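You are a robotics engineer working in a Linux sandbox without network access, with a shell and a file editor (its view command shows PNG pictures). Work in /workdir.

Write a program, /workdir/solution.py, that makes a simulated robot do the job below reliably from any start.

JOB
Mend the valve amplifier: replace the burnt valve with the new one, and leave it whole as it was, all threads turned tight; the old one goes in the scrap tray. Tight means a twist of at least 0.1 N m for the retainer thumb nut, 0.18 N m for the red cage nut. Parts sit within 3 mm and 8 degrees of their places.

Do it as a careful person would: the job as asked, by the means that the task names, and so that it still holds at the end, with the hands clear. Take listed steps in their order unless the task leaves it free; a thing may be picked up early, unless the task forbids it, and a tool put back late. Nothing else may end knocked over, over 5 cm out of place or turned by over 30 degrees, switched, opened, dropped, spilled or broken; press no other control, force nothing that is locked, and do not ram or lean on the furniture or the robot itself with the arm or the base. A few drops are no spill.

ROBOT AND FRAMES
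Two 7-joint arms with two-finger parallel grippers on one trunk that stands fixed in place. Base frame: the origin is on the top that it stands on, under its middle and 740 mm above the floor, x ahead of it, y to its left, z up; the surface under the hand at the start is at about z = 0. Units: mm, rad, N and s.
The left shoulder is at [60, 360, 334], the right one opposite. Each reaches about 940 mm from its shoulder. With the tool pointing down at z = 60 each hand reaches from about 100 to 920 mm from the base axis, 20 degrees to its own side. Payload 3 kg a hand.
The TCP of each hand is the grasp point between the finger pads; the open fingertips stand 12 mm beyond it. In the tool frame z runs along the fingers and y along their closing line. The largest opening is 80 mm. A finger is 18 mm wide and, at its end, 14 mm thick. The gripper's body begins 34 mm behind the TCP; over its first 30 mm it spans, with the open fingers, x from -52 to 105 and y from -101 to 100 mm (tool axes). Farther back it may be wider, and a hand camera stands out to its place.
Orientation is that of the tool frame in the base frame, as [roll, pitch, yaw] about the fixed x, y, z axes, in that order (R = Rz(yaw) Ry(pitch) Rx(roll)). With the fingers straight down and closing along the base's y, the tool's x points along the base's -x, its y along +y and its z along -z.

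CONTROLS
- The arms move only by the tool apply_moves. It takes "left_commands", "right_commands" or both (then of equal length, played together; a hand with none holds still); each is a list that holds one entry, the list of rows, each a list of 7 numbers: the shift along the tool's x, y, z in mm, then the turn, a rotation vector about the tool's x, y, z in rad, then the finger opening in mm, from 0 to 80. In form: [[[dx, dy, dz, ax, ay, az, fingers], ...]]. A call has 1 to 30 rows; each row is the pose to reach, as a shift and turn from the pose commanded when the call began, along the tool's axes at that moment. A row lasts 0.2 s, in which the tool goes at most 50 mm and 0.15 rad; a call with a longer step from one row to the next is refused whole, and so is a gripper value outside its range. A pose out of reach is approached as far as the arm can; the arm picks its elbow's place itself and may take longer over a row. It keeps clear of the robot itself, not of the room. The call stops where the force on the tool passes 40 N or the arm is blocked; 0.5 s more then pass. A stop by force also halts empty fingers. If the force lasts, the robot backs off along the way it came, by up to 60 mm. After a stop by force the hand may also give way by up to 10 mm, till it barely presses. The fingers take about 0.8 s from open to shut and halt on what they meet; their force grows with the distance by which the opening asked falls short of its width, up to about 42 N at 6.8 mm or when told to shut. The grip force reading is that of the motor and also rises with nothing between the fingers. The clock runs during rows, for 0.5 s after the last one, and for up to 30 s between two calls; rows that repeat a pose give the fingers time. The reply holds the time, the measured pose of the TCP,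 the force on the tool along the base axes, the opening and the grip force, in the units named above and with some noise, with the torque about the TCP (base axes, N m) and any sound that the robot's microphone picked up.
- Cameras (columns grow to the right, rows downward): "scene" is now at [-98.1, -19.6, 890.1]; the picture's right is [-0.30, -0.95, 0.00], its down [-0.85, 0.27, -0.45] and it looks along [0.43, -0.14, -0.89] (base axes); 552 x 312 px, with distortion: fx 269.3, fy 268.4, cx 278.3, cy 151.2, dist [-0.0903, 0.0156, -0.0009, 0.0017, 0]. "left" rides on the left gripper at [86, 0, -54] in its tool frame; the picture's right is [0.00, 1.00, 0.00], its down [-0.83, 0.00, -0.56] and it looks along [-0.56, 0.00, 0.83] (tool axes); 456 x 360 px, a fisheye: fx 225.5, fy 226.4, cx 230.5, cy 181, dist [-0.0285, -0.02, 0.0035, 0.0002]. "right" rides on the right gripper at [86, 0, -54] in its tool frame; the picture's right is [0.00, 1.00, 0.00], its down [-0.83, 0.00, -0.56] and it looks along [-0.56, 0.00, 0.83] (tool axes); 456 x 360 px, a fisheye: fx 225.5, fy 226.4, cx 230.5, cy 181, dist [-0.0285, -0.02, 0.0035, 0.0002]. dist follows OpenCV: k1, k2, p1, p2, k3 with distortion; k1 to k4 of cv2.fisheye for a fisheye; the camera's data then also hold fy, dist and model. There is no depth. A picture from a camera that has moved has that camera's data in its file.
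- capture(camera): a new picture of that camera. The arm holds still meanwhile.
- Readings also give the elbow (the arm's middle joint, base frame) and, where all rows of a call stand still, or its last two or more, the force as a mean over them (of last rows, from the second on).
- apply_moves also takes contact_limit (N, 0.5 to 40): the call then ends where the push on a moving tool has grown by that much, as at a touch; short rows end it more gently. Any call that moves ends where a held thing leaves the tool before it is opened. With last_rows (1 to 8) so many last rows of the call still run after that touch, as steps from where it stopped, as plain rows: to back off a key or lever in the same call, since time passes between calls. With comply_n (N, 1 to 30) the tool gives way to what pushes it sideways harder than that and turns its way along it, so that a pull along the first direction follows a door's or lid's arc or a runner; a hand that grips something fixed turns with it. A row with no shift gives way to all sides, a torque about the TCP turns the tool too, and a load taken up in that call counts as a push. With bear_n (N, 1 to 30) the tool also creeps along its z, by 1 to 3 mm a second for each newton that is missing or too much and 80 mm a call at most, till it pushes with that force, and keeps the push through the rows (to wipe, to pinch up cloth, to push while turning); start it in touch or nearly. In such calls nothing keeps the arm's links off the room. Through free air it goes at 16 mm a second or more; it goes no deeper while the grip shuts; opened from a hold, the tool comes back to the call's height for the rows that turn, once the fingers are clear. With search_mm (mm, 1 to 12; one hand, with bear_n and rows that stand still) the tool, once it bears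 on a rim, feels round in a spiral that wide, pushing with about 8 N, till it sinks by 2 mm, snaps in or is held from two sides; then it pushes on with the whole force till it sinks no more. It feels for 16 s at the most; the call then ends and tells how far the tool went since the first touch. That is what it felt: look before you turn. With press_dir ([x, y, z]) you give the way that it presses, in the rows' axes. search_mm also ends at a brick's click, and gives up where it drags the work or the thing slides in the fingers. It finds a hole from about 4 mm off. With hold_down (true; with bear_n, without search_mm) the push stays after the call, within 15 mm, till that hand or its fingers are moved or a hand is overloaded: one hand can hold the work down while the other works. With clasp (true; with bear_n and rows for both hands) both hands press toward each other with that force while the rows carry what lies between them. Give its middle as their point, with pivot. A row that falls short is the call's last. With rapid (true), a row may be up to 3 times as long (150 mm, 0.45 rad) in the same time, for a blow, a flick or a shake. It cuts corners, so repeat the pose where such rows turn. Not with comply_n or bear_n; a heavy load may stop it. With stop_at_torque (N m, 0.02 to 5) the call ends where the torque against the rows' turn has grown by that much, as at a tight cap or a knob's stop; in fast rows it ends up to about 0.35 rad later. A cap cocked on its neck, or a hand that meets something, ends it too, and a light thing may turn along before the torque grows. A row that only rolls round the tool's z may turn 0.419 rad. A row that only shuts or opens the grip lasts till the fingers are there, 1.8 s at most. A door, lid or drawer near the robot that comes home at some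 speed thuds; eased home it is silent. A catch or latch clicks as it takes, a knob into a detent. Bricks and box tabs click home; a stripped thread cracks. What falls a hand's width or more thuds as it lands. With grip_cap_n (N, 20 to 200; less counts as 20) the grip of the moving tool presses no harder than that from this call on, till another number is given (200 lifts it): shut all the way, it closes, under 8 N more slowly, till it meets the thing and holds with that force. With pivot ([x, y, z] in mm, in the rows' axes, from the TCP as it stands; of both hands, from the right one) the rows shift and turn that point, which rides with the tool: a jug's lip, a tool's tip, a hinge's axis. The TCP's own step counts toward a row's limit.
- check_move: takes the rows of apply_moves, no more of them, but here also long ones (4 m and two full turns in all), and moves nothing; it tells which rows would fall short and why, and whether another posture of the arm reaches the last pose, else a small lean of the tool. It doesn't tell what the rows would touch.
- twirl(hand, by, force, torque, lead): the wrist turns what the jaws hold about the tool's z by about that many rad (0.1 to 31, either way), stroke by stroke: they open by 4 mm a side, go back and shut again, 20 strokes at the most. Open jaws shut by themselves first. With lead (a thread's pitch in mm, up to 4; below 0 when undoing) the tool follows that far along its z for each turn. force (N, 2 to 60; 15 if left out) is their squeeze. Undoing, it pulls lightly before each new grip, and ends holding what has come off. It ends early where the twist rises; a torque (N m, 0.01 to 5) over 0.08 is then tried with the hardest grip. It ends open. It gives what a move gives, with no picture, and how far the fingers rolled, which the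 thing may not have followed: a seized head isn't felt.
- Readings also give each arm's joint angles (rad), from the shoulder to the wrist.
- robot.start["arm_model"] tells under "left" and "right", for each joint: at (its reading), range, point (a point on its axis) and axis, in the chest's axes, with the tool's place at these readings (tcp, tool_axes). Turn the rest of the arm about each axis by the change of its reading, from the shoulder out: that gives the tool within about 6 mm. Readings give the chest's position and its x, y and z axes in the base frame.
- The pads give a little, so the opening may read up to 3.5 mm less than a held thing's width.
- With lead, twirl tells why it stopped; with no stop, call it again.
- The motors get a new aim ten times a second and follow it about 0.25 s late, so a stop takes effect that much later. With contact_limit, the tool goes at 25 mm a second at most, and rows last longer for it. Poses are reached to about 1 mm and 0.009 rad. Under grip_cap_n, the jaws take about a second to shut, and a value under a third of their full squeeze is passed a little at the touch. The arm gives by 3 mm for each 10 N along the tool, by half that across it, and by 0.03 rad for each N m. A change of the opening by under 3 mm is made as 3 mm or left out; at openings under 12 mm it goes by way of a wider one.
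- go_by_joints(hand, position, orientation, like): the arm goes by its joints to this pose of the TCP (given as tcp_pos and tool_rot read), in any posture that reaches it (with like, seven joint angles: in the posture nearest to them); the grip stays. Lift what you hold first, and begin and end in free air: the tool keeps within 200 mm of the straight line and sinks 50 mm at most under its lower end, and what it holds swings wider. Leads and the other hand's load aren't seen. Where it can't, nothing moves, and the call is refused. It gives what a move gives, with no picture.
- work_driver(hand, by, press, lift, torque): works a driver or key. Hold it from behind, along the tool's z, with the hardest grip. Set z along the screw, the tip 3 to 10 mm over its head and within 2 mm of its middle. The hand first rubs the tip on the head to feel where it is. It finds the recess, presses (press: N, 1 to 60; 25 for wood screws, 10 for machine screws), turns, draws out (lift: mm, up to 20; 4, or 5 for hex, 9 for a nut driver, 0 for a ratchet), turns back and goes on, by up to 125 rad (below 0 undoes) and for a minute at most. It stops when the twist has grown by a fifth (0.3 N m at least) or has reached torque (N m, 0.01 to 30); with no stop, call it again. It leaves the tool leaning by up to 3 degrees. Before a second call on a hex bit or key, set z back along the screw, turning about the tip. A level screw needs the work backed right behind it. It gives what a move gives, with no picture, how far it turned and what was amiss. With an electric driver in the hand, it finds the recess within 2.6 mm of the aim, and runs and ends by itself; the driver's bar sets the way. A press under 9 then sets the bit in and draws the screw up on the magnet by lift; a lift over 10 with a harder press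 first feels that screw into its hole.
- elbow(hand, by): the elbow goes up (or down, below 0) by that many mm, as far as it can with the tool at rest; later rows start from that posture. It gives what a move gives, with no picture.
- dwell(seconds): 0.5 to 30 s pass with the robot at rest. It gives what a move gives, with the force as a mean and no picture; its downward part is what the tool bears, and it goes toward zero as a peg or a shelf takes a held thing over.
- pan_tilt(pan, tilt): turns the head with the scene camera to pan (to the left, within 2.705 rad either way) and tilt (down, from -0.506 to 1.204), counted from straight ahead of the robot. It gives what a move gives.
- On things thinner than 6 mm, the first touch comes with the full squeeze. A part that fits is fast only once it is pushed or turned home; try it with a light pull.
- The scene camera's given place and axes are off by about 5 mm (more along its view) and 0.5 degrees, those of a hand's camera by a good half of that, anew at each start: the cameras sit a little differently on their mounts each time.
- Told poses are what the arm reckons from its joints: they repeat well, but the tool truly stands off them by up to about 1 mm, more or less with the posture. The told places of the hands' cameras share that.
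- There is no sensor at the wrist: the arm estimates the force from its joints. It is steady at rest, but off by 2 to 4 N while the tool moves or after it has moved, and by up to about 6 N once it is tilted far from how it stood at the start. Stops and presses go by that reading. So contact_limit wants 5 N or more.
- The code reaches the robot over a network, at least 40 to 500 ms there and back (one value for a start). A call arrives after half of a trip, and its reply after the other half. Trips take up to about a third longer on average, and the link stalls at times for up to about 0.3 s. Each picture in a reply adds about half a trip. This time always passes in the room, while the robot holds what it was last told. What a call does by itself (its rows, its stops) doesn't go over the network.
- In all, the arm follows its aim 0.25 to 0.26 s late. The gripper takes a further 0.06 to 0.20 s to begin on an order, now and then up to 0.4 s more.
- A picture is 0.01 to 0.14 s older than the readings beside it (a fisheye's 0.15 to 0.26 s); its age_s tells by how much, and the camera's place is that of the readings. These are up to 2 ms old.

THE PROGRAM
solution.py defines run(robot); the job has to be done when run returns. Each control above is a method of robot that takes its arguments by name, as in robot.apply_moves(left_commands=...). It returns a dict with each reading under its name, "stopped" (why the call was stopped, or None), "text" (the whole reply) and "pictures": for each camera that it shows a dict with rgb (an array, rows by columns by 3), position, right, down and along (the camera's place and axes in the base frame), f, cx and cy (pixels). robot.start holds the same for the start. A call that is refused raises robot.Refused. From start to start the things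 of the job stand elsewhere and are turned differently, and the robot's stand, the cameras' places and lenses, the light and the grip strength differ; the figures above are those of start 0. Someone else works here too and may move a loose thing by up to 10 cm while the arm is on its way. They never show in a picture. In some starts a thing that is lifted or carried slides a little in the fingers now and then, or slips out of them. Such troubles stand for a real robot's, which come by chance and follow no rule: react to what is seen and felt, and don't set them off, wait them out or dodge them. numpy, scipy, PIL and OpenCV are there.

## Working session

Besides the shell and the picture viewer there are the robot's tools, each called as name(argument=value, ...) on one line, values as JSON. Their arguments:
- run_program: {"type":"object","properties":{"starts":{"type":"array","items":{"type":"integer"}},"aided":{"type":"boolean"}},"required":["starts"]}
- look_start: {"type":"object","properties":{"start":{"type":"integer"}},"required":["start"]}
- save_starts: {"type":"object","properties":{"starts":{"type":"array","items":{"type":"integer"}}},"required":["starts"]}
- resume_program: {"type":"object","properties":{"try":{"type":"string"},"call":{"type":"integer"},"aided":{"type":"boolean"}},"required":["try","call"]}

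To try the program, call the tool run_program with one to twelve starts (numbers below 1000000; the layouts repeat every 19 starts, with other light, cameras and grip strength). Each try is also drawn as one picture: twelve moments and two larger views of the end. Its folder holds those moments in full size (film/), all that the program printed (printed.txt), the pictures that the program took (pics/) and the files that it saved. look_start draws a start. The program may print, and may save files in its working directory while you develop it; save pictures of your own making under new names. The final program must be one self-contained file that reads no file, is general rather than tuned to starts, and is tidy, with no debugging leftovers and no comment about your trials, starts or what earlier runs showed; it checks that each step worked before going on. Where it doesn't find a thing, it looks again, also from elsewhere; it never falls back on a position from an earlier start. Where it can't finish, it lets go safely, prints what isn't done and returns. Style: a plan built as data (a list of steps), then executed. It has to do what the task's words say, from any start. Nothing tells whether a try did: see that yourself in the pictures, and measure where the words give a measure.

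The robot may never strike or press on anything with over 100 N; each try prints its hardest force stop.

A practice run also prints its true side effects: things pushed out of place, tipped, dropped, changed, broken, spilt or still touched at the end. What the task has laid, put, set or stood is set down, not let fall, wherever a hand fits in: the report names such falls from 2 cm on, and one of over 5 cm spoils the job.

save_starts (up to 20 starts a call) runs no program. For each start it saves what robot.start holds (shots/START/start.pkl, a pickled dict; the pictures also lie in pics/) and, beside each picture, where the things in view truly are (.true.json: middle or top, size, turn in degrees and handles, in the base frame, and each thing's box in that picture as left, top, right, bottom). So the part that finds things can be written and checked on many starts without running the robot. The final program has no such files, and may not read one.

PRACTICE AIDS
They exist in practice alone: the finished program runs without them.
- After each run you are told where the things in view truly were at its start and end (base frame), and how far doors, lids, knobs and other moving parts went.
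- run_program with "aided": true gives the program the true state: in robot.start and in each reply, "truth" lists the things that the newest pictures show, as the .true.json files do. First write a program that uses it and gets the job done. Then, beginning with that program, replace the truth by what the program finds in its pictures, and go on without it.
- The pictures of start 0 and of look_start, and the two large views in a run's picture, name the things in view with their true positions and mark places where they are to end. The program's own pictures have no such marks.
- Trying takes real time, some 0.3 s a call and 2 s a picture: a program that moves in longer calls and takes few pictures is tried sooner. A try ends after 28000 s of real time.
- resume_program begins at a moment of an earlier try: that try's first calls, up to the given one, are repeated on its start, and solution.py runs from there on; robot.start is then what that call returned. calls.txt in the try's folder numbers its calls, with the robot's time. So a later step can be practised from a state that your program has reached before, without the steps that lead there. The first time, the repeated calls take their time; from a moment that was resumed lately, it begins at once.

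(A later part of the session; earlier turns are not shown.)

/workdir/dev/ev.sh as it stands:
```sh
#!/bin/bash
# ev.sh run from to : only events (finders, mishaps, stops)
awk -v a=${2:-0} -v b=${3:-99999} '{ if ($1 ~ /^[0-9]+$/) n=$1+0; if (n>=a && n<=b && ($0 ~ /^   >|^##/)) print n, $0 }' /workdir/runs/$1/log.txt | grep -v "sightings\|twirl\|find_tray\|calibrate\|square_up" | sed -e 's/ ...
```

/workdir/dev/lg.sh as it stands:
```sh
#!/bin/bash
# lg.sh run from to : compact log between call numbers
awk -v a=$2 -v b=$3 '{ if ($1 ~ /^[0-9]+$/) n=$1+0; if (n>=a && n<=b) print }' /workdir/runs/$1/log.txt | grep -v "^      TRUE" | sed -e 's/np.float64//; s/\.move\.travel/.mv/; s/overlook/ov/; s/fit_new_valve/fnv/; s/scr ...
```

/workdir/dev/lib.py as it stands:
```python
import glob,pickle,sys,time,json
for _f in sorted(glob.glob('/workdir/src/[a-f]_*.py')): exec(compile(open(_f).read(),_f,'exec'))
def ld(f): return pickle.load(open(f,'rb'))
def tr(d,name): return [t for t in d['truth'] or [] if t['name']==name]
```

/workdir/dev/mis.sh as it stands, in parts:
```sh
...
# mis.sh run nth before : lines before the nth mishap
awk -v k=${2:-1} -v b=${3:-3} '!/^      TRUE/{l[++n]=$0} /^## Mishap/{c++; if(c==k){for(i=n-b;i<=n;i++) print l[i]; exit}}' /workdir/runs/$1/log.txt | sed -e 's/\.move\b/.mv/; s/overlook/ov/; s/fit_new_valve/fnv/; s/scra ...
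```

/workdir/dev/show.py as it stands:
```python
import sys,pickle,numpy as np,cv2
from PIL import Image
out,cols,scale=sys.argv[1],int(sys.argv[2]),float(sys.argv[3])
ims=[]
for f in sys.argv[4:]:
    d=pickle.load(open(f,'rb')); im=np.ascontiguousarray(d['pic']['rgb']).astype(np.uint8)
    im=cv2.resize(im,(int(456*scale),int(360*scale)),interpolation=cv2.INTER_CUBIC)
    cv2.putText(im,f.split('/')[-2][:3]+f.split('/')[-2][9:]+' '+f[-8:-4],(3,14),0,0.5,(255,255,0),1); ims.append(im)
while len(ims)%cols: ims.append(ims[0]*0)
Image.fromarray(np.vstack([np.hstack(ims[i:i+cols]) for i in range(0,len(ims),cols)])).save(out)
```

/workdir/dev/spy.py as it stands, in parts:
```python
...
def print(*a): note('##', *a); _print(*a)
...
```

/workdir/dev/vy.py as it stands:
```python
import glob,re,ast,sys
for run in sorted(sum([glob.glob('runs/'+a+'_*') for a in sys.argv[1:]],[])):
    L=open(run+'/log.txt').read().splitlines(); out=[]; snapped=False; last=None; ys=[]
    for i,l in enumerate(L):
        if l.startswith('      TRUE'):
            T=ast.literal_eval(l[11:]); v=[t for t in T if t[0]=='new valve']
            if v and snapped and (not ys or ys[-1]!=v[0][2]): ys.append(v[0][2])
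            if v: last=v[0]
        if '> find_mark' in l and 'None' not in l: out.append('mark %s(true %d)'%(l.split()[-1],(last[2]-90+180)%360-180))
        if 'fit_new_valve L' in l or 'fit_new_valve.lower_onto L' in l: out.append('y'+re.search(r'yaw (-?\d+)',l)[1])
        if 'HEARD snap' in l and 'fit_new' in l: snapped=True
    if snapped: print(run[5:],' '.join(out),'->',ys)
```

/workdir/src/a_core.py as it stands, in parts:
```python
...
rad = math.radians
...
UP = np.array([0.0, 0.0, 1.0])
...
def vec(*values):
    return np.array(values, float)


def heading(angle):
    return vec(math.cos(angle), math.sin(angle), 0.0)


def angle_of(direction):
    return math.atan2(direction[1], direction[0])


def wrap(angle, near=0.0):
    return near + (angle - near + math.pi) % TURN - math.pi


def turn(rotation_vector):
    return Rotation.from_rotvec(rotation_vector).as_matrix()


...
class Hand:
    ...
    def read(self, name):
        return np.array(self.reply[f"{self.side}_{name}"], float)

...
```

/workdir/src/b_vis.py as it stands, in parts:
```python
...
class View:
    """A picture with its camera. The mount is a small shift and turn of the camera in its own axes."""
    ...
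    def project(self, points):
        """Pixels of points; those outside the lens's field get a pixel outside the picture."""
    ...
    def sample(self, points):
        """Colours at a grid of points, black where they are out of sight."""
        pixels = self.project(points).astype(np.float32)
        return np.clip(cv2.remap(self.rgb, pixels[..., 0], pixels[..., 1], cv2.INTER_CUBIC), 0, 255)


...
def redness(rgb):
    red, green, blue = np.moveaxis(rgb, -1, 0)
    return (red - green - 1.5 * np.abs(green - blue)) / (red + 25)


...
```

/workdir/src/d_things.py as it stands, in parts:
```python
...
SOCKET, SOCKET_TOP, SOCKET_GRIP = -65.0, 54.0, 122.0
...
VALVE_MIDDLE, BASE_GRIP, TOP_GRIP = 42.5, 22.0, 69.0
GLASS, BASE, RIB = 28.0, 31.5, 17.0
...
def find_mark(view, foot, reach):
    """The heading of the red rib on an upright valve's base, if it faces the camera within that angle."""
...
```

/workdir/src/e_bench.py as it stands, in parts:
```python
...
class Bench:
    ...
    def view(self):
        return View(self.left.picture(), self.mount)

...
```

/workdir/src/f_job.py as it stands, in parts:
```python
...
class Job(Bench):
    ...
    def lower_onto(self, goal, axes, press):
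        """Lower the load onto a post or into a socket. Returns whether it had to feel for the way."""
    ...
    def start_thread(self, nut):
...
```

```bash
cd /workdir; dev/lg.sh 023_start27 0 40 190; python3 dev/show.py dev/o.png 3 1.0 runs/023_start27/c*.pkl
```

```text
2 t757 trial.looks.move_to_first L [299.7 -2.5 190.2] yaw -0 F [1.4 -1.1 2.0] Tz 0.14 w 41.6 0.2   
      TEXT left joints allow a turn about the tool's z of: [4.538 -1.222]
POSE -5 190 0 True
3 trial.looks PIC left [214.0 -2.0 244.0]
5 t760 trial.looks.move_to_first L [279.7 -2.4 164.8] yaw -0 tilt 15 F [0.5 -0.5 1.4] Tz 0.26 w 41.6 0.0   
POSE -25 165 -15 True
6 trial.looks PIC left [183.0 -1.0 195.0]
8 t763 trial.looks.move_to_first L [265.2 -1.9 174.9] yaw -0 F [0.5 -1.6 2.0] Tz 0.05 w 41.6 0.0   
POSE -40 175 0 True
9 trial.looks PIC left [179.0 -2.0 229.0]
11 t767 trial.move L [305.2 -2.7 174.9] yaw -61 F [0.8 -1.3 0.5] Tz 0.18 w 41.6 0.1   
12 t768 trial.close_on.settle L [305.0 -2.7 174.8] yaw -61 F [0.0 0.9 -1.4] Tz 0.11 w 41.6 0.2   
13 t772 trial.close_on.feel L [305.4 -2.0 121.9] yaw -61 F [1.9 -0.6 0.6] Tz 0.16 w 41.6 0.1 CL8  
14 t774 trial.close_on.grip.fingers L [303.6 -2.9 121.8] yaw -61 F [-2.6 -4.0 -0.9] Tz 0.1 w 28.1 45.1 cap200  
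15 t775 trial L [303.6 -2.9 121.8] yaw -61 F [-1.3 -6.8 -11.9] Tz 0.09 w 28.1 44.6   
16 t776 trial L [302.4 -1.9 122.3] yaw -61 F [-1.2 -4.6 -18.3] Tz -0.13 w 28.1 44.8   
17 t777 trial.roll_to L [302.3 -1.8 122.7] yaw -45 tilt 1 F [-1.4 -4.5 -17.9] Tz -0.34 w 27.1 45.0   
18 t778 trial.feel L [303.5 -2.9 122.7] yaw -44 tilt 1 F [0.3 -2.1 -0.5] Tz 0.03 w 27.1 45.1 CL8 STOP row 2 touch
      TEXT left joints allow a turn about the tool's z of: [4.014 -1.745] | stopped in row 2 touch
19 t780 trial L [303.5 -3.0 122.7] yaw -44 tilt 1 F [-7.2 9.4 31.3] Tz 0.05 w 27.1 45.2 {'bear_n': 30}  
20 t782 trial.release.fingers L [303.4 -2.8 122.7] yaw -44 tilt 1 F [0.1 -1.3 1.0] Tz 0.09 w 41.9 0.0   
21 t784 trial.release.back_off L [303.1 -3.4 166.7] yaw -44 tilt 1 F [1.2 -0.8 -1.5] Tz 0.0 w 41.9 0.0   
23 t787 trial.looks.move_to_first L [300.3 -2.3 189.8] yaw -0 F [0.1 0.3 -1.1] Tz 0.19 w 41.9 0.0   
POSE -5 190 0 True
24 trial.looks PIC left [215.0 -1.0 244.0]
26 t790 trial.looks.move_to_first L [281.0 -1.8 165.2] yaw -1 tilt 15 F [0.9 -0.2 -0.1] Tz 0.21 w 41.9 0.1   
POSE -25 165 -15 True
27 trial.looks PIC left [184.0 -0.0 195.0]
29 t793 trial.looks.move_to_first L [265.4 -1.7 175.1] yaw -0 F [1.4 0.4 -0.7] Tz 0.11 w 41.9 0.1   
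POSE -40 175 0 True
30 trial.looks PIC left [180.0 -1.0 230.0]
## The amplifier is mended.
real 53
```

View /workdir/dev/o.png

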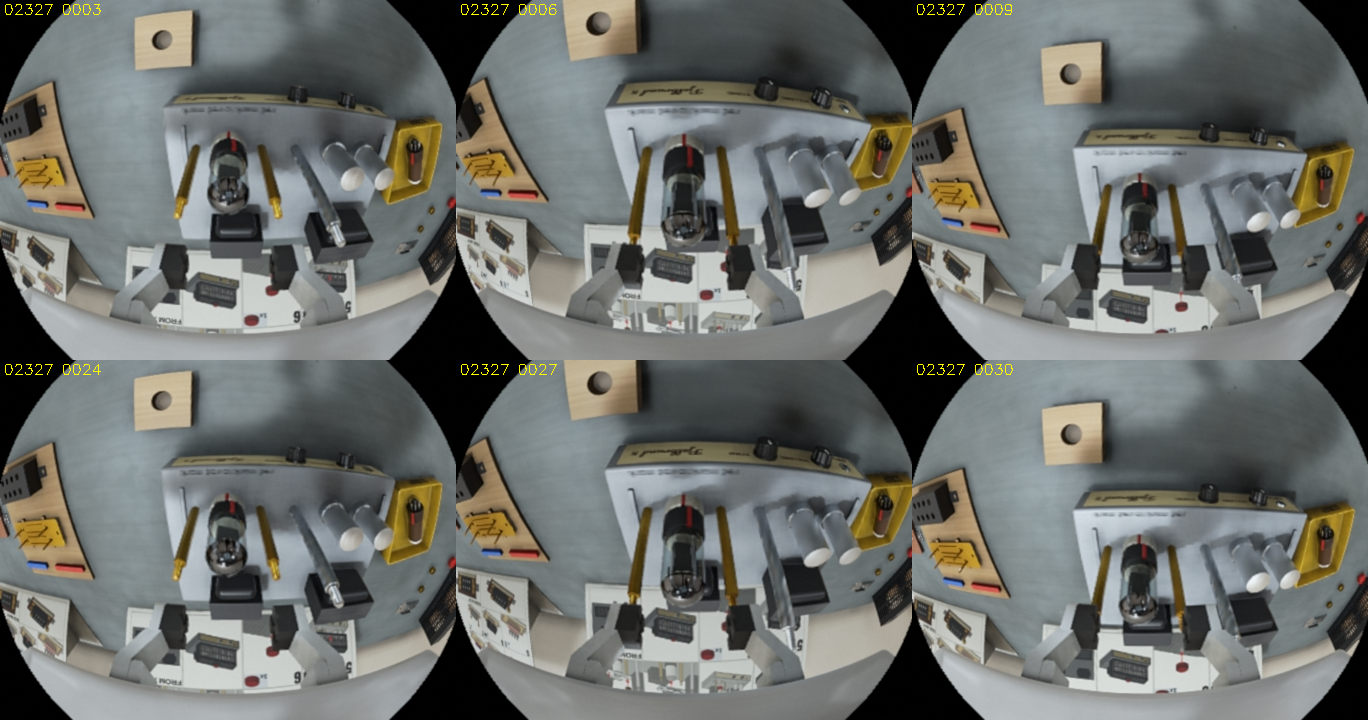

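```bash
cd /workdir; grep -l "mark_seen_by_right PIC" runs/*/log.txt | tail -8; L=""; for r in $(grep -l "mark_seen_by_right PIC" runs/*/log.txt | tail -6); do n=$(grep "mark_seen_by_right PIC" $r | tail -1 | cut -d' ' -f1); L="$L $(dirname $r)/$(printf c%04d.pkl $n)"; done; echo $L; python3 dev/show.py dev/o.png 3 1.0 $L
```

```text
Traceback (most recent call last):
  File "/workdir/dev/show.py", line 10, in <module>
    Image.fromarray(np.vstack([np.hstack(ims[i:i+cols]) for i in range(0,len(ims),cols)])).save(out)
                    ~~~~~~~~~^^^^^^^^^^^^^^^^^^^^^^^^^^^^^^^^^^^^^^^^^^^^^^^^^^^^^^^^^^^^
ValueError: need at least one array to concatenate
```

View /workdir/dev/o.png

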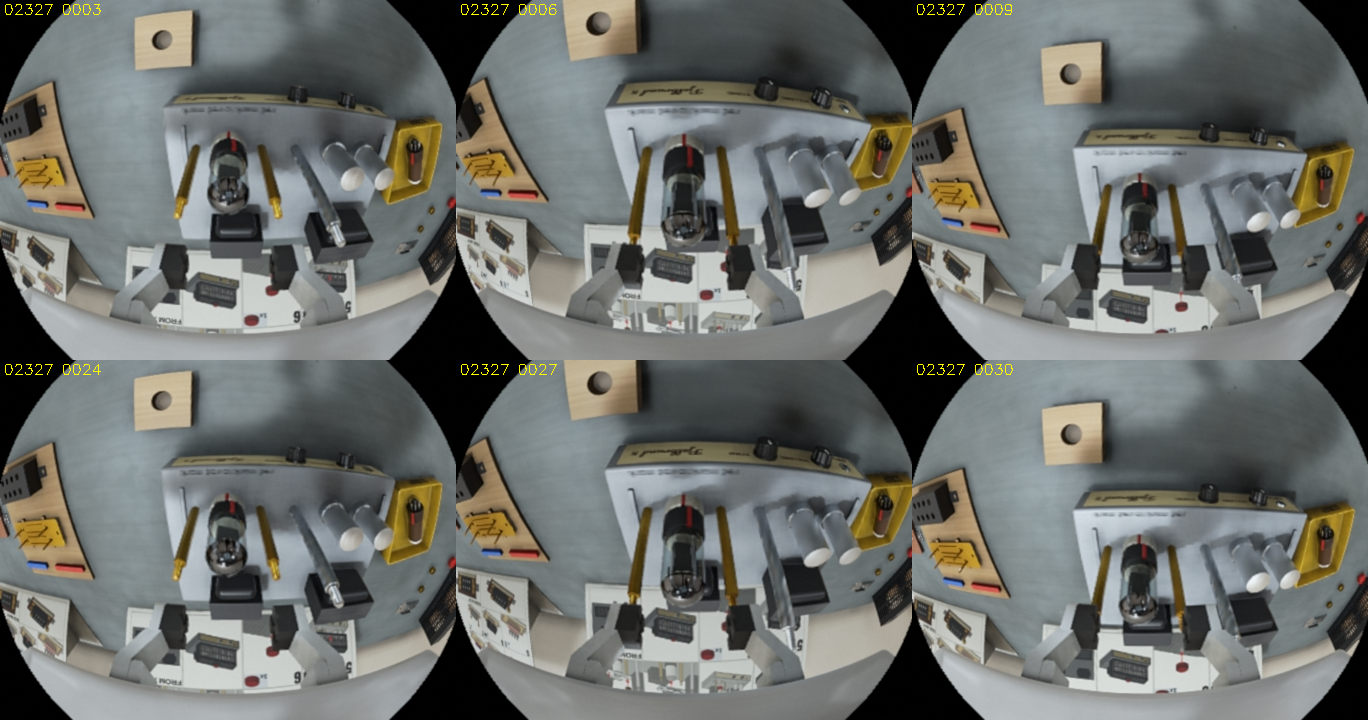

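```bash
cd /workdir; grep -H "PIC right" runs/*/log.txt | cut -c1-110 | awk -F: '{a[$1]=$0} END{for(k in a) print a[k]}' | sort | tail; grep -H "PIC left" runs/*/log.txt | grep -i "mark" | wc -l;  grep -H "PIC left" runs/*/log.txt | grep -i "mark" | awk '{print $2}' | sort | uniq -c; python3 dev/vy.py 017 018 019 020
```

```text
48
     48 fit_new_valve.turn_mark.mark_seen_by_left
017_start28 mark 24(true 30) mark 80(true 95) y-42 -> [-75]
017_start29 mark 4(true 8) mark 87(true 94) y-49 -> [-83]
017_start31 mark 24(true 31) mark 83(true 96) y-45 y-45 -> [-71]
018_start20 mark 16(true 16) mark 85(true 89) y-47 -> [-85]
018_start22 mark 14(true 15) mark 89(true 91) y-51 -> [-87]
018_start24 mark 10(true 14) mark 86(true 94) y-50 y-50 -> [-72, -73]
018_start26 mark 42(true 41) y-42 -> [-91]
018_start27 mark 26(true 23) mark 89(true 88) y-53 y-54 -> [-89]
018_start34 mark 26(true 31) mark 86(true 94) y-49 y-49 -> [-73, -74]
020_start21 mark 34(true 30) mark 83(true 86) y-47 y-47 -> [-83, -84]
020_start23 mark 24(true 22) mark 85(true 88) y-46 -> [-86]
020_start25 mark -64(true -75) mark 78(true 79) y-40 -> [-90]
020_start27 mark -19(true -23) mark 88(true 85) y-51 -> [-93]
020_start30 mark 27(true 23) mark 83(true 86) y-45 y-45 -> [-87]
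020_start32 mark 13(true 15) mark 82(true 92) y-44 y-45 -> [-80, -81, -82, -83]
```

```bash
cd /workdir; cat > dev/t33.py <<'E'
exec(open('dev/lib.py').read())
import re
def find_mark2(view, foot):
    facing, heights = angle_of(view.eye - foot), UP * np.arange(17, 31)[:, None, None]
    across, steps = heading(facing + rad(90)), np.linspace(-20, 20, 161)
    shade = np.log(view.sample(foot + steps[:, None] * across + heights)[..., 1:].mean(-1) + 20)
    slope = np.gradient(np.median(shade, axis=0))
    shifts = np.linspace(-3.5, 3.5, 71)
    edges = sum(np.sqrt(np.abs(np.interp(shifts + side * 16, steps, slope)) + 0.002) for side in (1, -1))
    weight = np.maximum(edges - 0.85 * edges.max(), 0)
    shift = weight @ shifts / weight.sum()
    foot = foot + shift * across
    sideways = np.linspace(-0.98, 0.98, 60)
    ring = RIB * np.array([heading(facing + angle) for angle in np.arcsin(sideways)])
    red = np.median(redness(view.sample(foot + ring + heights)), axis=0)
    weight = np.maximum(red - 0.6 * red.max(), 1e-9)
    return (facing + math.asin(weight @ sideways / weight.sum()) if red.max() > 0.12 else None), shift, red.max()
rows=[]
for lg in sorted(glob.glob('runs/*/log.txt')):
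    for l in open(lg):
        if 'mark_seen_by_left PIC' in l or 'looks PIC' in l:
            d=ld(lg[:-7]+'c%04d.pkl'%int(l.split()[0])); V=View(d['pic'],d['mount']); t=tr(d,'new valve')
            if not t: continue
            t=t[0]
            foot=d['tcp']-UP*TOP_GRIP if 'mark' in l else d['post']+turn(UP*d['yaw'])@vec(0,SOCKET,SOCKET_GRIP-TOP_GRIP)
            true=rad(t['yaw']-90); facing=angle_of(V.eye-foot)
            old=find_mark(V,foot,rad(80)); new,shift,red=find_mark2(V,foot)
            f=lambda a: None if a is None else round(math.degrees(wrap(a-true)))
            rows.append((round(math.degrees(wrap(true-facing))),lg[5:-8],'hand' if 'mark' in l else 'sock',f(old),f(new),round(shift,1),round(float(red),2)))
for r in sorted(rows): print(*r)
E
python3 dev/t33.py
```

```text
-76 020_start25 hand 11 16 -0.4 0.15
-23 020_start27 hand 4 1 0.8 0.59
-16 023_start27 sock 2 0 0.4 0.55
-16 023_start27 sock 3 0 0.7 0.52
-15 023_start27 sock 3 0 0.8 0.58
-15 023_start27 sock 4 1 1.0 0.57
-15 023_start27 sock 6 0 1.5 0.52
-15 023_start27 sock 6 0 1.5 0.53
8 017_start29 hand -4 0 -1.1 0.6
9 022_start32 hand 2 0 0.6 0.6
13 018_start20 hand 0 -1 0.3 0.59
16 018_start22 hand -1 0 -0.2 0.58
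16 018_start24 hand -4 -1 -0.9 0.6
16 020_start32 hand -2 -1 -0.3 0.59
21 020_start23 hand 2 0 0.7 0.59
21 020_start30 hand 4 0 1.0 0.61
22 014_start3 hand -6 0 -1.8 0.61
22 022_start23 hand 6 0 1.4 0.58
22 022_start28 hand -3 -1 -0.4 0.58
23 014_start0 hand -2 0 -0.4 0.57
23 018_start27 hand 3 0 0.6 0.58
23 022_start27 hand 13 0 3.1 0.57
28 014_start12 hand 0 -2 0.4 0.57
29 017_start28 hand -6 -2 -1.0 0.55
29 022_start31 hand -1 -1 -0.1 0.59
30 017_start31 hand -7 -2 -1.2 0.61
30 020_start21 hand 4 0 1.0 0.57
30 022_start34 hand -4 0 -1.0 0.58
31 018_start34 hand -5 -2 -0.8 0.58
40 020_start25 hand -1 -4 0.7 0.52
40 022_start27 hand 8 -4 2.2 0.54
42 018_start26 hand 1 -2 0.5 0.53
45 022_start23 hand 7 -3 1.5 0.49
46 020_start30 hand -3 -4 0.1 0.51
47 020_start27 hand 3 -4 1.1 0.47
48 018_start20 hand -4 -4 0.0 0.43
48 020_start21 hand -3 -5 0.4 0.48
50 018_start27 hand 1 -4 0.8 0.47
50 020_start23 hand -3 -5 0.3 0.45
51 014_start12 hand -1 -6 0.8 0.5
52 022_start32 hand -5 -5 0.1 0.55
53 018_start22 hand -2 -5 0.4 0.42
53 022_start31 hand -4 -6 0.2 0.53
54 022_start28 hand -11 -3 -1.4 0.45
55 017_start29 hand -7 -8 0.1 0.4
56 014_start0 hand -10 -7 -0.5 0.46
56 018_start34 hand -8 -6 -0.4 0.46
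56 020_start32 hand -10 -8 -0.3 0.5
57 017_start28 hand -15 -7 -1.4 0.3
57 017_start31 hand -13 -8 -0.8 0.45
57 022_start34 hand -10 -7 -0.4 0.43
58 018_start24 hand -8 -8 -0.0 0.43
60 014_start3 hand -17 -7 -1.7 0.42
69 022_start26 hand -18 -11 -1.0 0.28
```

```bash
cd /workdir; sed -i 's/^rows=\[\]/RIB=float(sys.argv[1]); rows=[]/' dev/t33.py; python3 dev/t33.py 16.2 | awk '{printf "%s:%s ",$1,$5}'; echo; grep -h "start_thread.lower_onto L" runs/02[02]*/log.txt | sed 's/(left hand)//; s/{.*}//' | cut -c1-230 | head -20;  grep -c "start_thread.lower_onto.feel" runs/022*/log.txt; grep -n "start_thread.lower_onto L" runs/022_start26/log.txt | cut -c1-20
```

```text
-76:7 -23:-1 -16:-1 -16:-1 -15:-1 -15:0 -15:0 -15:0 8:0 9:1 13:0 16:0 16:0 16:0 21:1 21:2 22:1 22:2 22:0 23:1 23:2 23:2 28:0 29:0 29:1 30:0 30:1 30:1 31:0 40:-1 40:-1 42:2 45:1 46:0 47:0 48:1 48:-1 50:0 50:-1 51:-1 52:-1 53:0 53:-1 54:2 55:-3 56:-1 56:-1 56:-3 57:0 57:-3 57:-1 58:-3 60:0 69:0 
442 t777 do_up.start_thread.lower_onto L [301.9, -83.3, 159.2] yaw 33 tilt 0 F [-0.6, 1.2, 1.8] Tz 0.24 w 15.9 38.0  STOP stopped in row 3 : it sank and bears again, or is held from two sides; the commanded pose is now th 
502 t936 do_up.start_thread.lower_onto L [301.7, -20.9, 159.2] yaw -34 tilt 0 F [0.7, 1.5, -0.2] Tz 0.06 w 15.9 37.7  STOP stopped in row 3 : it sank and bears again, or is held from two sides; the commanded pose is now th 
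621 t1169 do_up.start_thread.lower_onto L [301.8, 12.4, 182.2] yaw 39 tilt 0 F [1.7, 0.5, 0.8] Tz 0.05 w 26.9 38.0  STOP stopped in row 3 : it sank and bears again, or is held from two sides; the commanded pose is now th 
1384 t1315 do_up.start_thread.lower_onto L [302.9, -133.5, 158.9] yaw 30 tilt 0 F [-0.1, -0.4, 0.3] Tz -0.26 w 17.2 33.8  STOP stopped in row 3 : it sank and bears again, or is held from two sides; the commanded pose is now th 
1569 t1748 do_up.start_thread.lower_onto L [302.9, -37.2, 182.5] yaw 34 tilt 0 F [0.0, 0.2, 1.3] Tz -0.28 w 25.7 33.6  STOP stopped in row 3 : it sank and bears again, or is held from two sides; the commanded pose is now th 
437 t746 do_up.start_thread.lower_onto L [302.9, -133.6, 158.9] yaw 30 tilt 0 F [-1.1, -2.3, 0.1] Tz 0.15 w 15.9 42.2  STOP stopped in row 3 : it sank and bears again, or is held from two sides; the commanded pose is now th 
546 t853 do_up.start_thread.lower_onto L [254.3, -133.3, 158.9] yaw 26 tilt 0 F [1.2, -0.1, 3.1] Tz -0.06 w 16.0 42.1  STOP stopped in row 3 : it sank and bears again, or is held from two sides; the commanded pose is now th 
607 t1004 do_up.start_thread.lower_onto L [254.0, -72.2, 158.9] yaw -34 tilt 0 F [-0.1, -0.5, 0.8] Tz 0.06 w 16.0 42.4  STOP stopped in row 3 : it sank and bears again, or is held from two sides; the commanded pose is now th 
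625 t1058 do_up.start_thread.lower_onto L [253.0, 14.7, 158.1] yaw 33 tilt 0 F [1.1, -2.3, 3.2] Tz 0.18 w 16.0 39.1  STOP stopped in row 3 : it sank and bears again, or is held from two sides; the commanded pose is now th 
685 t1233 do_up.start_thread.lower_onto L [254.6, 77.2, 158.5] yaw -34 tilt 0 F [0.6, 0.7, 3.5] Tz -0.27 w 16.9 39.1  STOP stopped in row 3 : it sank and bears again, or is held from two sides; the commanded pose is now th 
805 t1504 do_up.start_thread.lower_onto L [253.7, 112.0, 181.9] yaw 42 tilt 0 F [2.6, -0.3, 2.2] Tz -0.1 w 26.5 39.1  STOP stopped in row 3 : it sank and bears again, or is held from two sides; the commanded pose is now th 
610 t971 do_up.start_thread.lower_onto L [301.4, -133.5, 159.1] yaw 30 tilt 0 F [-0.1, -0.3, 1.4] Tz -0.11 w 16.0 33.8  STOP stopped in row 3 : it sank and bears again, or is held from two sides; the commanded pose is now th 
719 t1242 do_up.start_thread.lower_onto L [302.5, -70.9, 158.5] yaw -33 tilt 0 F [-0.6, 0.7, 1.4] Tz -0.26 w 16.0 34.1  STOP stopped in row 3 : it sank and bears again, or is held from two sides; the commanded pose is now th 
514 t942 do_up.start_thread.lower_onto L [255.4, -133.7, 154.0] yaw 25 tilt 0 F [-0.3, 1.0, 1.1] Tz -0.06 w 15.6 38.4  STOP stopped in row 3 : it sank and bears again, or is held from two sides; the commanded pose is now th 
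466 t848 do_up.start_thread.lower_onto L [301.9, -34.8, 157.7] yaw 36 tilt 1 F [0.8, 0.2, 1.4] Tz 0.11 w 15.8 44.8  STOP stopped in row 3 : it sank and bears again, or is held from two sides; the commanded pose is now th 
529 t1016 do_up.start_thread.lower_onto L [301.7, 29.3, 158.0] yaw -34 tilt 0 F [1.9, 0.9, 0.1] Tz 0.06 w 15.8 44.9  STOP stopped in row 3 : it sank and bears again, or is held from two sides; the commanded pose is now th 
649 t1263 do_up.start_thread.lower_onto L [302.2, 61.8, 181.8] yaw 43 tilt 0 F [2.1, -0.7, 0.1] Tz 0.03 w 26.7 45.7  STOP stopped in row 3 : it sank and bears again, or is held from two sides; the commanded pose is now th 
720 t1303 do_up.start_thread.lower_onto L [302.8, 12.6, 181.4] yaw 39 tilt 0 F [3.3, 0.5, 2.0] Tz 0.03 w 25.2 40.3  STOP stopped in row 3 : it sank and bears again, or is held from two sides; the commanded pose is now th 
658 t874 do_up.start_thread.lower_onto L [302.4, -84.0, 158.7] yaw 32 tilt 0 F [0.6, -0.6, 2.2] Tz -0.05 w 15.8 46.2  STOP stopped in row 3 : it sank and bears again, or is held from two sides; the commanded pose is now th 
723 t1049 do_up.start_thread.lower_onto L [302.6, -21.8, 159.2] yaw -35 tilt 0 F [-1.7, -1.4, 2.9] Tz 0.17 w 15.8 46.0  STOP stopped in row 3 : it sank and bears again, or is held from two sides; the commanded pose is now th 
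runs/022_start23/log.txt:6
runs/022_start26/log.txt:2
runs/022_start27/log.txt:6
runs/022_start28/log.txt:6
runs/022_start31/log.txt:6
runs/022_start32/log.txt:6
runs/022_start34/log.txt:6
runs/022_start37/log.txt:0
551:514 t942 do_up.s
```

```bash
cd /workdir; dev/ev.sh 022_start26 | tail -32
```

```text
285 find_loose ('burnt valve' 18 (0.41) [230.8 230.9 19.0] 23 'ground' 4.0)
285 telltale 0.14
303 ## Mishap: the left arm falls short.
334 find_loose ('new valve' 150 (0.54) [415.4 -232.6 15.0] 96 'ground' 0.0)
343 find_loose ('new valve' 18 (0.53) [415.3 -233.6 15.0] 96 'ground' 0.0)
343 telltale 0.13
355 approach (23 1 0 8 19.5 0)
372 find_loose ('new valve' 18 (0.57) [436.4 -264.7 15.0] 97 'ground' 0.0)
372 telltale 0.14
375 approach (50 1 0 0 0.0 0)
406 find_mark 50
462 ## Mishap: the left hand lost what it held.
475 find_loose ('outer thumb nut' 18 (-0.11) [356.9 208.3 9.1] 92 'aspect' 1 'ground' 0.0)
484 find_loose ('outer thumb nut' 150 (0.86) [389.6 319.5 9.3] 0 'aspect' 2 'ground' 0.0)
493 find_loose ('outer thumb nut' 18 (0.9) [389.0 317.8 13.5] 3 'ground' 0.0)
526 ## Mishap: the outer thumb nut is not between the fingers.
552 ## Mishap: the outer thumb nut is not between the fingers.
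574 ## Mishap: the open fingers catch on something.
577 ## Not done: tighten the outer thumb nut; tighten the inner thumb nut; find the thumb nuts again; put the cage back; tighten the red cage nut.
```

```bash
cd /workdir; dev/lg.sh 022_start26 499 527 200; grep -A1 "^51[89] .*PIC\|^52[0-9] .*PIC" runs/022_start26/log.txt | cut -c1-420 | head -4; echo; dev/lg.sh 022_start31 455 472 200
```

```text
499 do_up.start_thread.take PIC left [352.0 393.0 88.0]
   > sightings ('outer thumb nut' [[386.6 321.4 13.5]])
500 t915 do_up.start_thread.take.close_on.settle L [389.5 316.2 33.7] yaw -64 F [0.4 0.4 0.8] Tz 0.02 w 27.9 0.1   
501 t917 do_up.start_thread.take.close_on.settle L [389.3 317.1 32.8] yaw -64 F [-1.2 1.0 -0.4] Tz -0.04 w 27.9 0.1   
502 t918 do_up.start_thread.take.close_on.settle L [389.6 317.4 33.3] yaw -64 F [0.0 0.4 -1.5] Tz 0.03 w 27.9 0.1   
503 t920 do_up.start_thread.take.close_on.feel L [389.5 317.5 18.2] yaw -64 F [-0.3 -0.7 0.4] Tz 0.05 w 27.9 0.0 CL8  
504 t921 do_up.start_thread.take.close_on.grip.fingers L [389.5 317.4 18.3] yaw -64 F [-0.4 -0.8 0.5] Tz 0.05 w 15.9 39.4 cap200  
505 t923 do_up.start_thread.take.lift L [389.3 317.6 43.2] yaw -64 F [0.4 -0.7 -0.3] Tz -0.21 w 15.9 39.3   
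507 t928 do_up.start_thread.lower_onto.move L [255.4 -134.1 188.1] yaw 25 F [0.6 -0.7 -0.3] Tz -0.11 w 15.6 38.8   
508 t930 do_up.start_thread.lower_onto.settle L [255.7 -133.9 188.6] yaw 25 F [0.5 -0.3 0.0] Tz -0.11 w 15.6 39.0   
509 t931 do_up.start_thread.lower_onto.settle L [254.5 -135.1 187.8] yaw 25 F [-0.7 -0.3 0.6] Tz -0.04 w 15.6 38.7   
510 t933 do_up.start_thread.lower_onto.settle L [255.4 -134.4 188.3] yaw 25 F [-1.0 -0.4 0.5] Tz -0.04 w 15.6 38.8   
511 t934 do_up.start_thread.lower_onto.feel L [255.3 -134.6 178.5] yaw 25 F [0.0 0.0 0.6] Tz -0.13 w 15.6 38.8 CL8  
512 t936 do_up.start_thread.lower_onto.settle L [255.3 -134.5 178.5] yaw 25 F [0.2 -0.2 0.2] Tz -0.08 w 15.6 38.7   
513 t938 do_up.start_thread.lower_onto.feel L [255.3 -134.5 165.7] yaw 25 F [-0.1 0.3 1.8] Tz -0.06 w 15.6 39.6 CL8 STOP row 8 touch
514 t942 do_up.start_thread.lower_onto L [255.4 -133.7 154.0] yaw 25 F [-0.3 1.0 1.1] Tz -0.06 w 15.6 38.4 {'bear_n': 6 'search_mm': 4} STOP row 3 it sank and bears again or is held from two sides
      TEXT left joints allow a turn about the tool's z of: [5.411 -0.524] | the left tool went since the first touch: [0.2 0.8 -11.2] | stopped in row 3 it sank and bears again or is held from two sid
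515 t943 do_up.start_thread.release.fingers L [256.2 -133.9 154.2] yaw 25 F [0.5 -1.2 0.8] Tz -0.19 w 27.3 0.0   
516 t944 do_up.start_thread.release.back_off L [255.2 -133.1 179.0] yaw 25 F [0.2 -0.1 0.4] Tz -0.15 w 27.6 0.1   
518 t950 do_up.grip_on_thread.centre_on.ov.move_to_first L [255.4 -203.7 219.6] yaw -90 tilt 15 F [-0.6 0.4 1.7] Tz -0.17 w 27.6 0.2   
519 do_up.grip_on_thread.centre_on.ov PIC left [255.0 -135.0 294.0]
   > sightings ('outer thumb nut' [[247.9 -113.5 153.8]])
521 t955 do_up.grip_on_thread.move L [248.2 -113.3 175.8] yaw 26 F [-0.3 0.0 0.5] Tz -0.17 w 27.6 0.0   
522 t957 do_up.grip_on_thread.close_on.settle L [248.1 -113.1 175.6] yaw 26 F [-0.9 -0.3 0.9] Tz -0.07 w 27.6 0.1   
523 t959 do_up.grip_on_thread.close_on.feel L [247.7 -113.7 160.5] yaw 26 F [-1.0 1.2 5.5] Tz -0.08 w 27.3 0.1 CL8  
524 t961 do_up.grip_on_thread.close_on.grip.fingers L [248.4 -114.9 162.5] yaw 26 F [-0.6 -1.0 9.7] Tz -0.02 w 12.6 18.0 cap20  
525 t963 do_up.turn_nut.wind_back L [248.7 -115.6 165.3] yaw 26 tilt 1 F [-0.4 -0.8 0.0] Tz 0.03 w 27.9 0.0   
526 t965 do_up.turn_nut.grip.fingers L [248.7 -115.6 165.2] yaw 26 tilt 1 F [-0.4 -0.8 0.0] Tz 0.02 w 0.0 0.1 cap20  
## Mishap: the outer thumb nut is not between the fingers.
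527 t966 free_hands.fingers L [248.7 -115.6 165.1] yaw 26 tilt 1 F [-0.4 -0.9 0.0] Tz 0.03 w 12.0 0.0   
519 do_up.grip_on_thread.centre_on.overlook PIC left [255.0, -135.0, 294.0]
      TRUE [('retainer', [253.0, -103.0, 139.0], -90, 0), ('cage', [488.0, 502.0, 55.0], 0, 0), ('new valve', [253.0, -103.0, 96.0], -73, 0), ('nut', [245.0, -111.0, 144.0], 176, 62), ('red cage nut', [382.0, 437.0, 9.0], -103, 0), ('holding block', [353.0, -245.0, 11.0], -99, 0), ('amplifier', [298.0, -40.0, 87.0], -90, 0), ('leaflet', [561.0, 2.0, 133.0], -93, 0)]

455 fnv.pick_up.lv.seek.examine.views_round.ov.move_to_first.way_to.reaches CHECK left hand would fall short: row 1 2 3 4 5 (row 1: the arm would meet the other arm; short by 9.0 mm and 0.052 rad; no 
456 fnv.pick_up.lv.seek.examine.views_round.ov.move_to_first.way_to.reaches CHECK left hand would fall short: row 3 4 5 6 7 (row 3: the arm would meet the other arm; short by 10.0 mm and 0.087 rad; no
457 fnv.pick_up.lv.seek.examine.views_round.ov.move_to_first.way_to.reaches CHECK left hand would fall short: row 4 5 6 7 (row 4: the arm would meet the other arm; short by 22.0 mm and 0.175 rad; no c
458 fnv.pick_up.lv.seek.examine.views_round.ov.move_to_first.way_to.reaches CHECK left hand would fall short: row 3 4 5 6 7 (row 3: the arm would meet the other arm; short by 40.0 mm and 0.314 rad; no
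459 fnv.pick_up.lv.seek.examine.views_round.ov.move_to_first.way_to.reaches CHECK left hand would fall short: row 6 7 8 9 10 11 (row 6: the arm is stretched; short by 8.0 mm and 0.105 rad; no clear po
460 fnv.pick_up.lv.seek.examine.views_round.ov.move_to_first.way_to.reaches CHECK left hand would fall short: row 6 7 8 9 10 11 (row 6: the arm is stretched; short by 10.0 mm and 0.122 rad; no clear p
461 fnv.pick_up.lv.seek.examine.views_round.ov.move_to_first.way_to.reaches CHECK left hand would fall short: row 6 7 8 9 10 11 (row 6: the arm is stretched; short by 6.0 mm and 0.07 rad; no clear pos
462 fnv.pick_up.lv.seek.examine.views_round.ov.move_to_first.way_to.reaches CHECK left hand would fall short: row 1 2 3 (row 1: the arm would meet the other arm; short by 25.0 mm and 0.017 rad; no cle
463 fnv.pick_up.lv.seek.examine.views_round.ov.move_to_first.way_to.reaches CHECK left hand would fall short: row 1 2 3 (row 1: the arm would meet the other arm; short by 22.0 mm and 0.017 rad; no cle
464 fnv.pick_up.lv.seek.examine.views_round.ov.move_to_first.way_to.reaches CHECK left hand would fall short: row 1 2 3 (row 1: the arm would meet the other arm; short by 27.0 mm and 0.017 rad; no cle
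465 fnv.pick_up.lv.seek.examine.views_round.ov.move_to_first.way_to.reaches CHECK left hand would fall short: row 1 2 3 4 (row 1: the arm would meet the other arm; short by 4.0 mm and 0.017 rad; no cl
466 fnv.pick_up.lv.seek.examine.views_round.ov.move_to_first.way_to.reaches CHECK left hand would fall short: row 2 3 4 (row 2: the arm would meet the other arm; short by 28.0 mm and 0.157 rad; no cle
467 fnv.pick_up.lv.seek.examine.views_round.ov.move_to_first.way_to.reaches CHECK left hand would fall short: row 1 2 3 4 (row 1: the arm would meet the other arm; short by 9.0 mm and 0.052 rad; no cl
468 fnv.pick_up.lv.seek.examine.views_round.ov.move_to_first.way_to.reaches CHECK left hand would fall short: row 3 4 5 6 (row 3: the arm would meet the other arm; short by 25.0 mm and 0.209 rad; no c
469 fnv.pick_up.lv.seek.examine.views_round.ov.move_to_first.way_to.reaches CHECK left hand would fall short: row 4 5 6 (row 4: the arm would meet the other arm; short by 36.0 mm and 0.279 rad; no cle
470 fnv.pick_up.lv.seek.examine.views_round.ov.move_to_first.way_to.reaches CHECK left hand would fall short: row 2 3 4 5 6 (row 2: the arm would meet the other arm; short by 10.0 mm and 0.087 rad; no
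471 fnv.pick_up.lv.seek.examine.views_round.ov.move_to_first.way_to.reaches CHECK left hand would fall short: row 6 7 8 9 10 (row 6: the arm is stretched; short by 17.0 mm and 0.227 rad; no clear post
472 fnv.pick_up.lv.seek.examine.views_round.ov.move_to_first.way_to.reaches CHECK left hand would fall short: row 6 7 8 9 10 (row 6: the arm is stretched; short by 19.0 mm and 0.262 rad; no clear post
```

```bash
cd /workdir; grep -A1 "^49[39] .*PIC" runs/022_start26/log.txt | grep -o "('nut'[^)]*)"; grep -h "start_thread.lower_onto.feel" runs/02[02]*/log.txt | grep STOP | awk '{printf "%s ", $7}'; echo; grep -h "start_thread.lower_onto L" runs/02[02]*/log.txt | awk '{printf "%s ", $7}'; python3 - <<'E'
exec(open('dev/lib.py').read())
from PIL import Image
T=[]
for n in (487,490,493,499):
    try: d=ld(f'runs/022_start26/c{n:04d}.pkl')
    except: continue
    V=View(d['pic'],d['mount']); c=V.project(vec(389,317.8,9)).astype(int)
    T.append(cv2.resize(d['pic']['rgb'][c[1]-30:c[1]+30,c[0]-30:c[0]+30].astype(np.uint8),None,fx=5,fy=5,interpolation=cv2.INTER_CUBIC))
Image.fromarray(np.hstack(T)).save('dev/o.png')
E
```

```text
('nut', [455.0, 332.0, 7.0], -68, 0)
('nut', [388.0, 318.0, 7.0], 133, 180)
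('nut', [455.0, 332.0, 7.0], -68, 0)
('nut', [388.0, 318.0, 7.0], 133, 180)
166.5] 166.3] 187.9] 165.3] 158.2] 188.1] 164.9] 158.3] 182.5] 166.1] 165.7] 182.5] 165.5] 165.7] 187.9] 166.3] 165.5] 182.7] 165.7] 165.4] 165.2] 188.0] 158.6] 159.4] 187.4] 165.0] 166.4] 182.4] 165.4] 165.9] 188.2] 165.5] 159.2] 187.6] 
159.2] 159.2] 182.2] 158.9] 182.5] 158.9] 158.9] 158.9] 158.1] 158.5] 181.9] 159.1] 158.5] 154.0] 157.7] 158.0] 181.8] 181.4] 158.7] 159.2] 158.7] 158.7] 182.3] 158.1] 181.8] 
```

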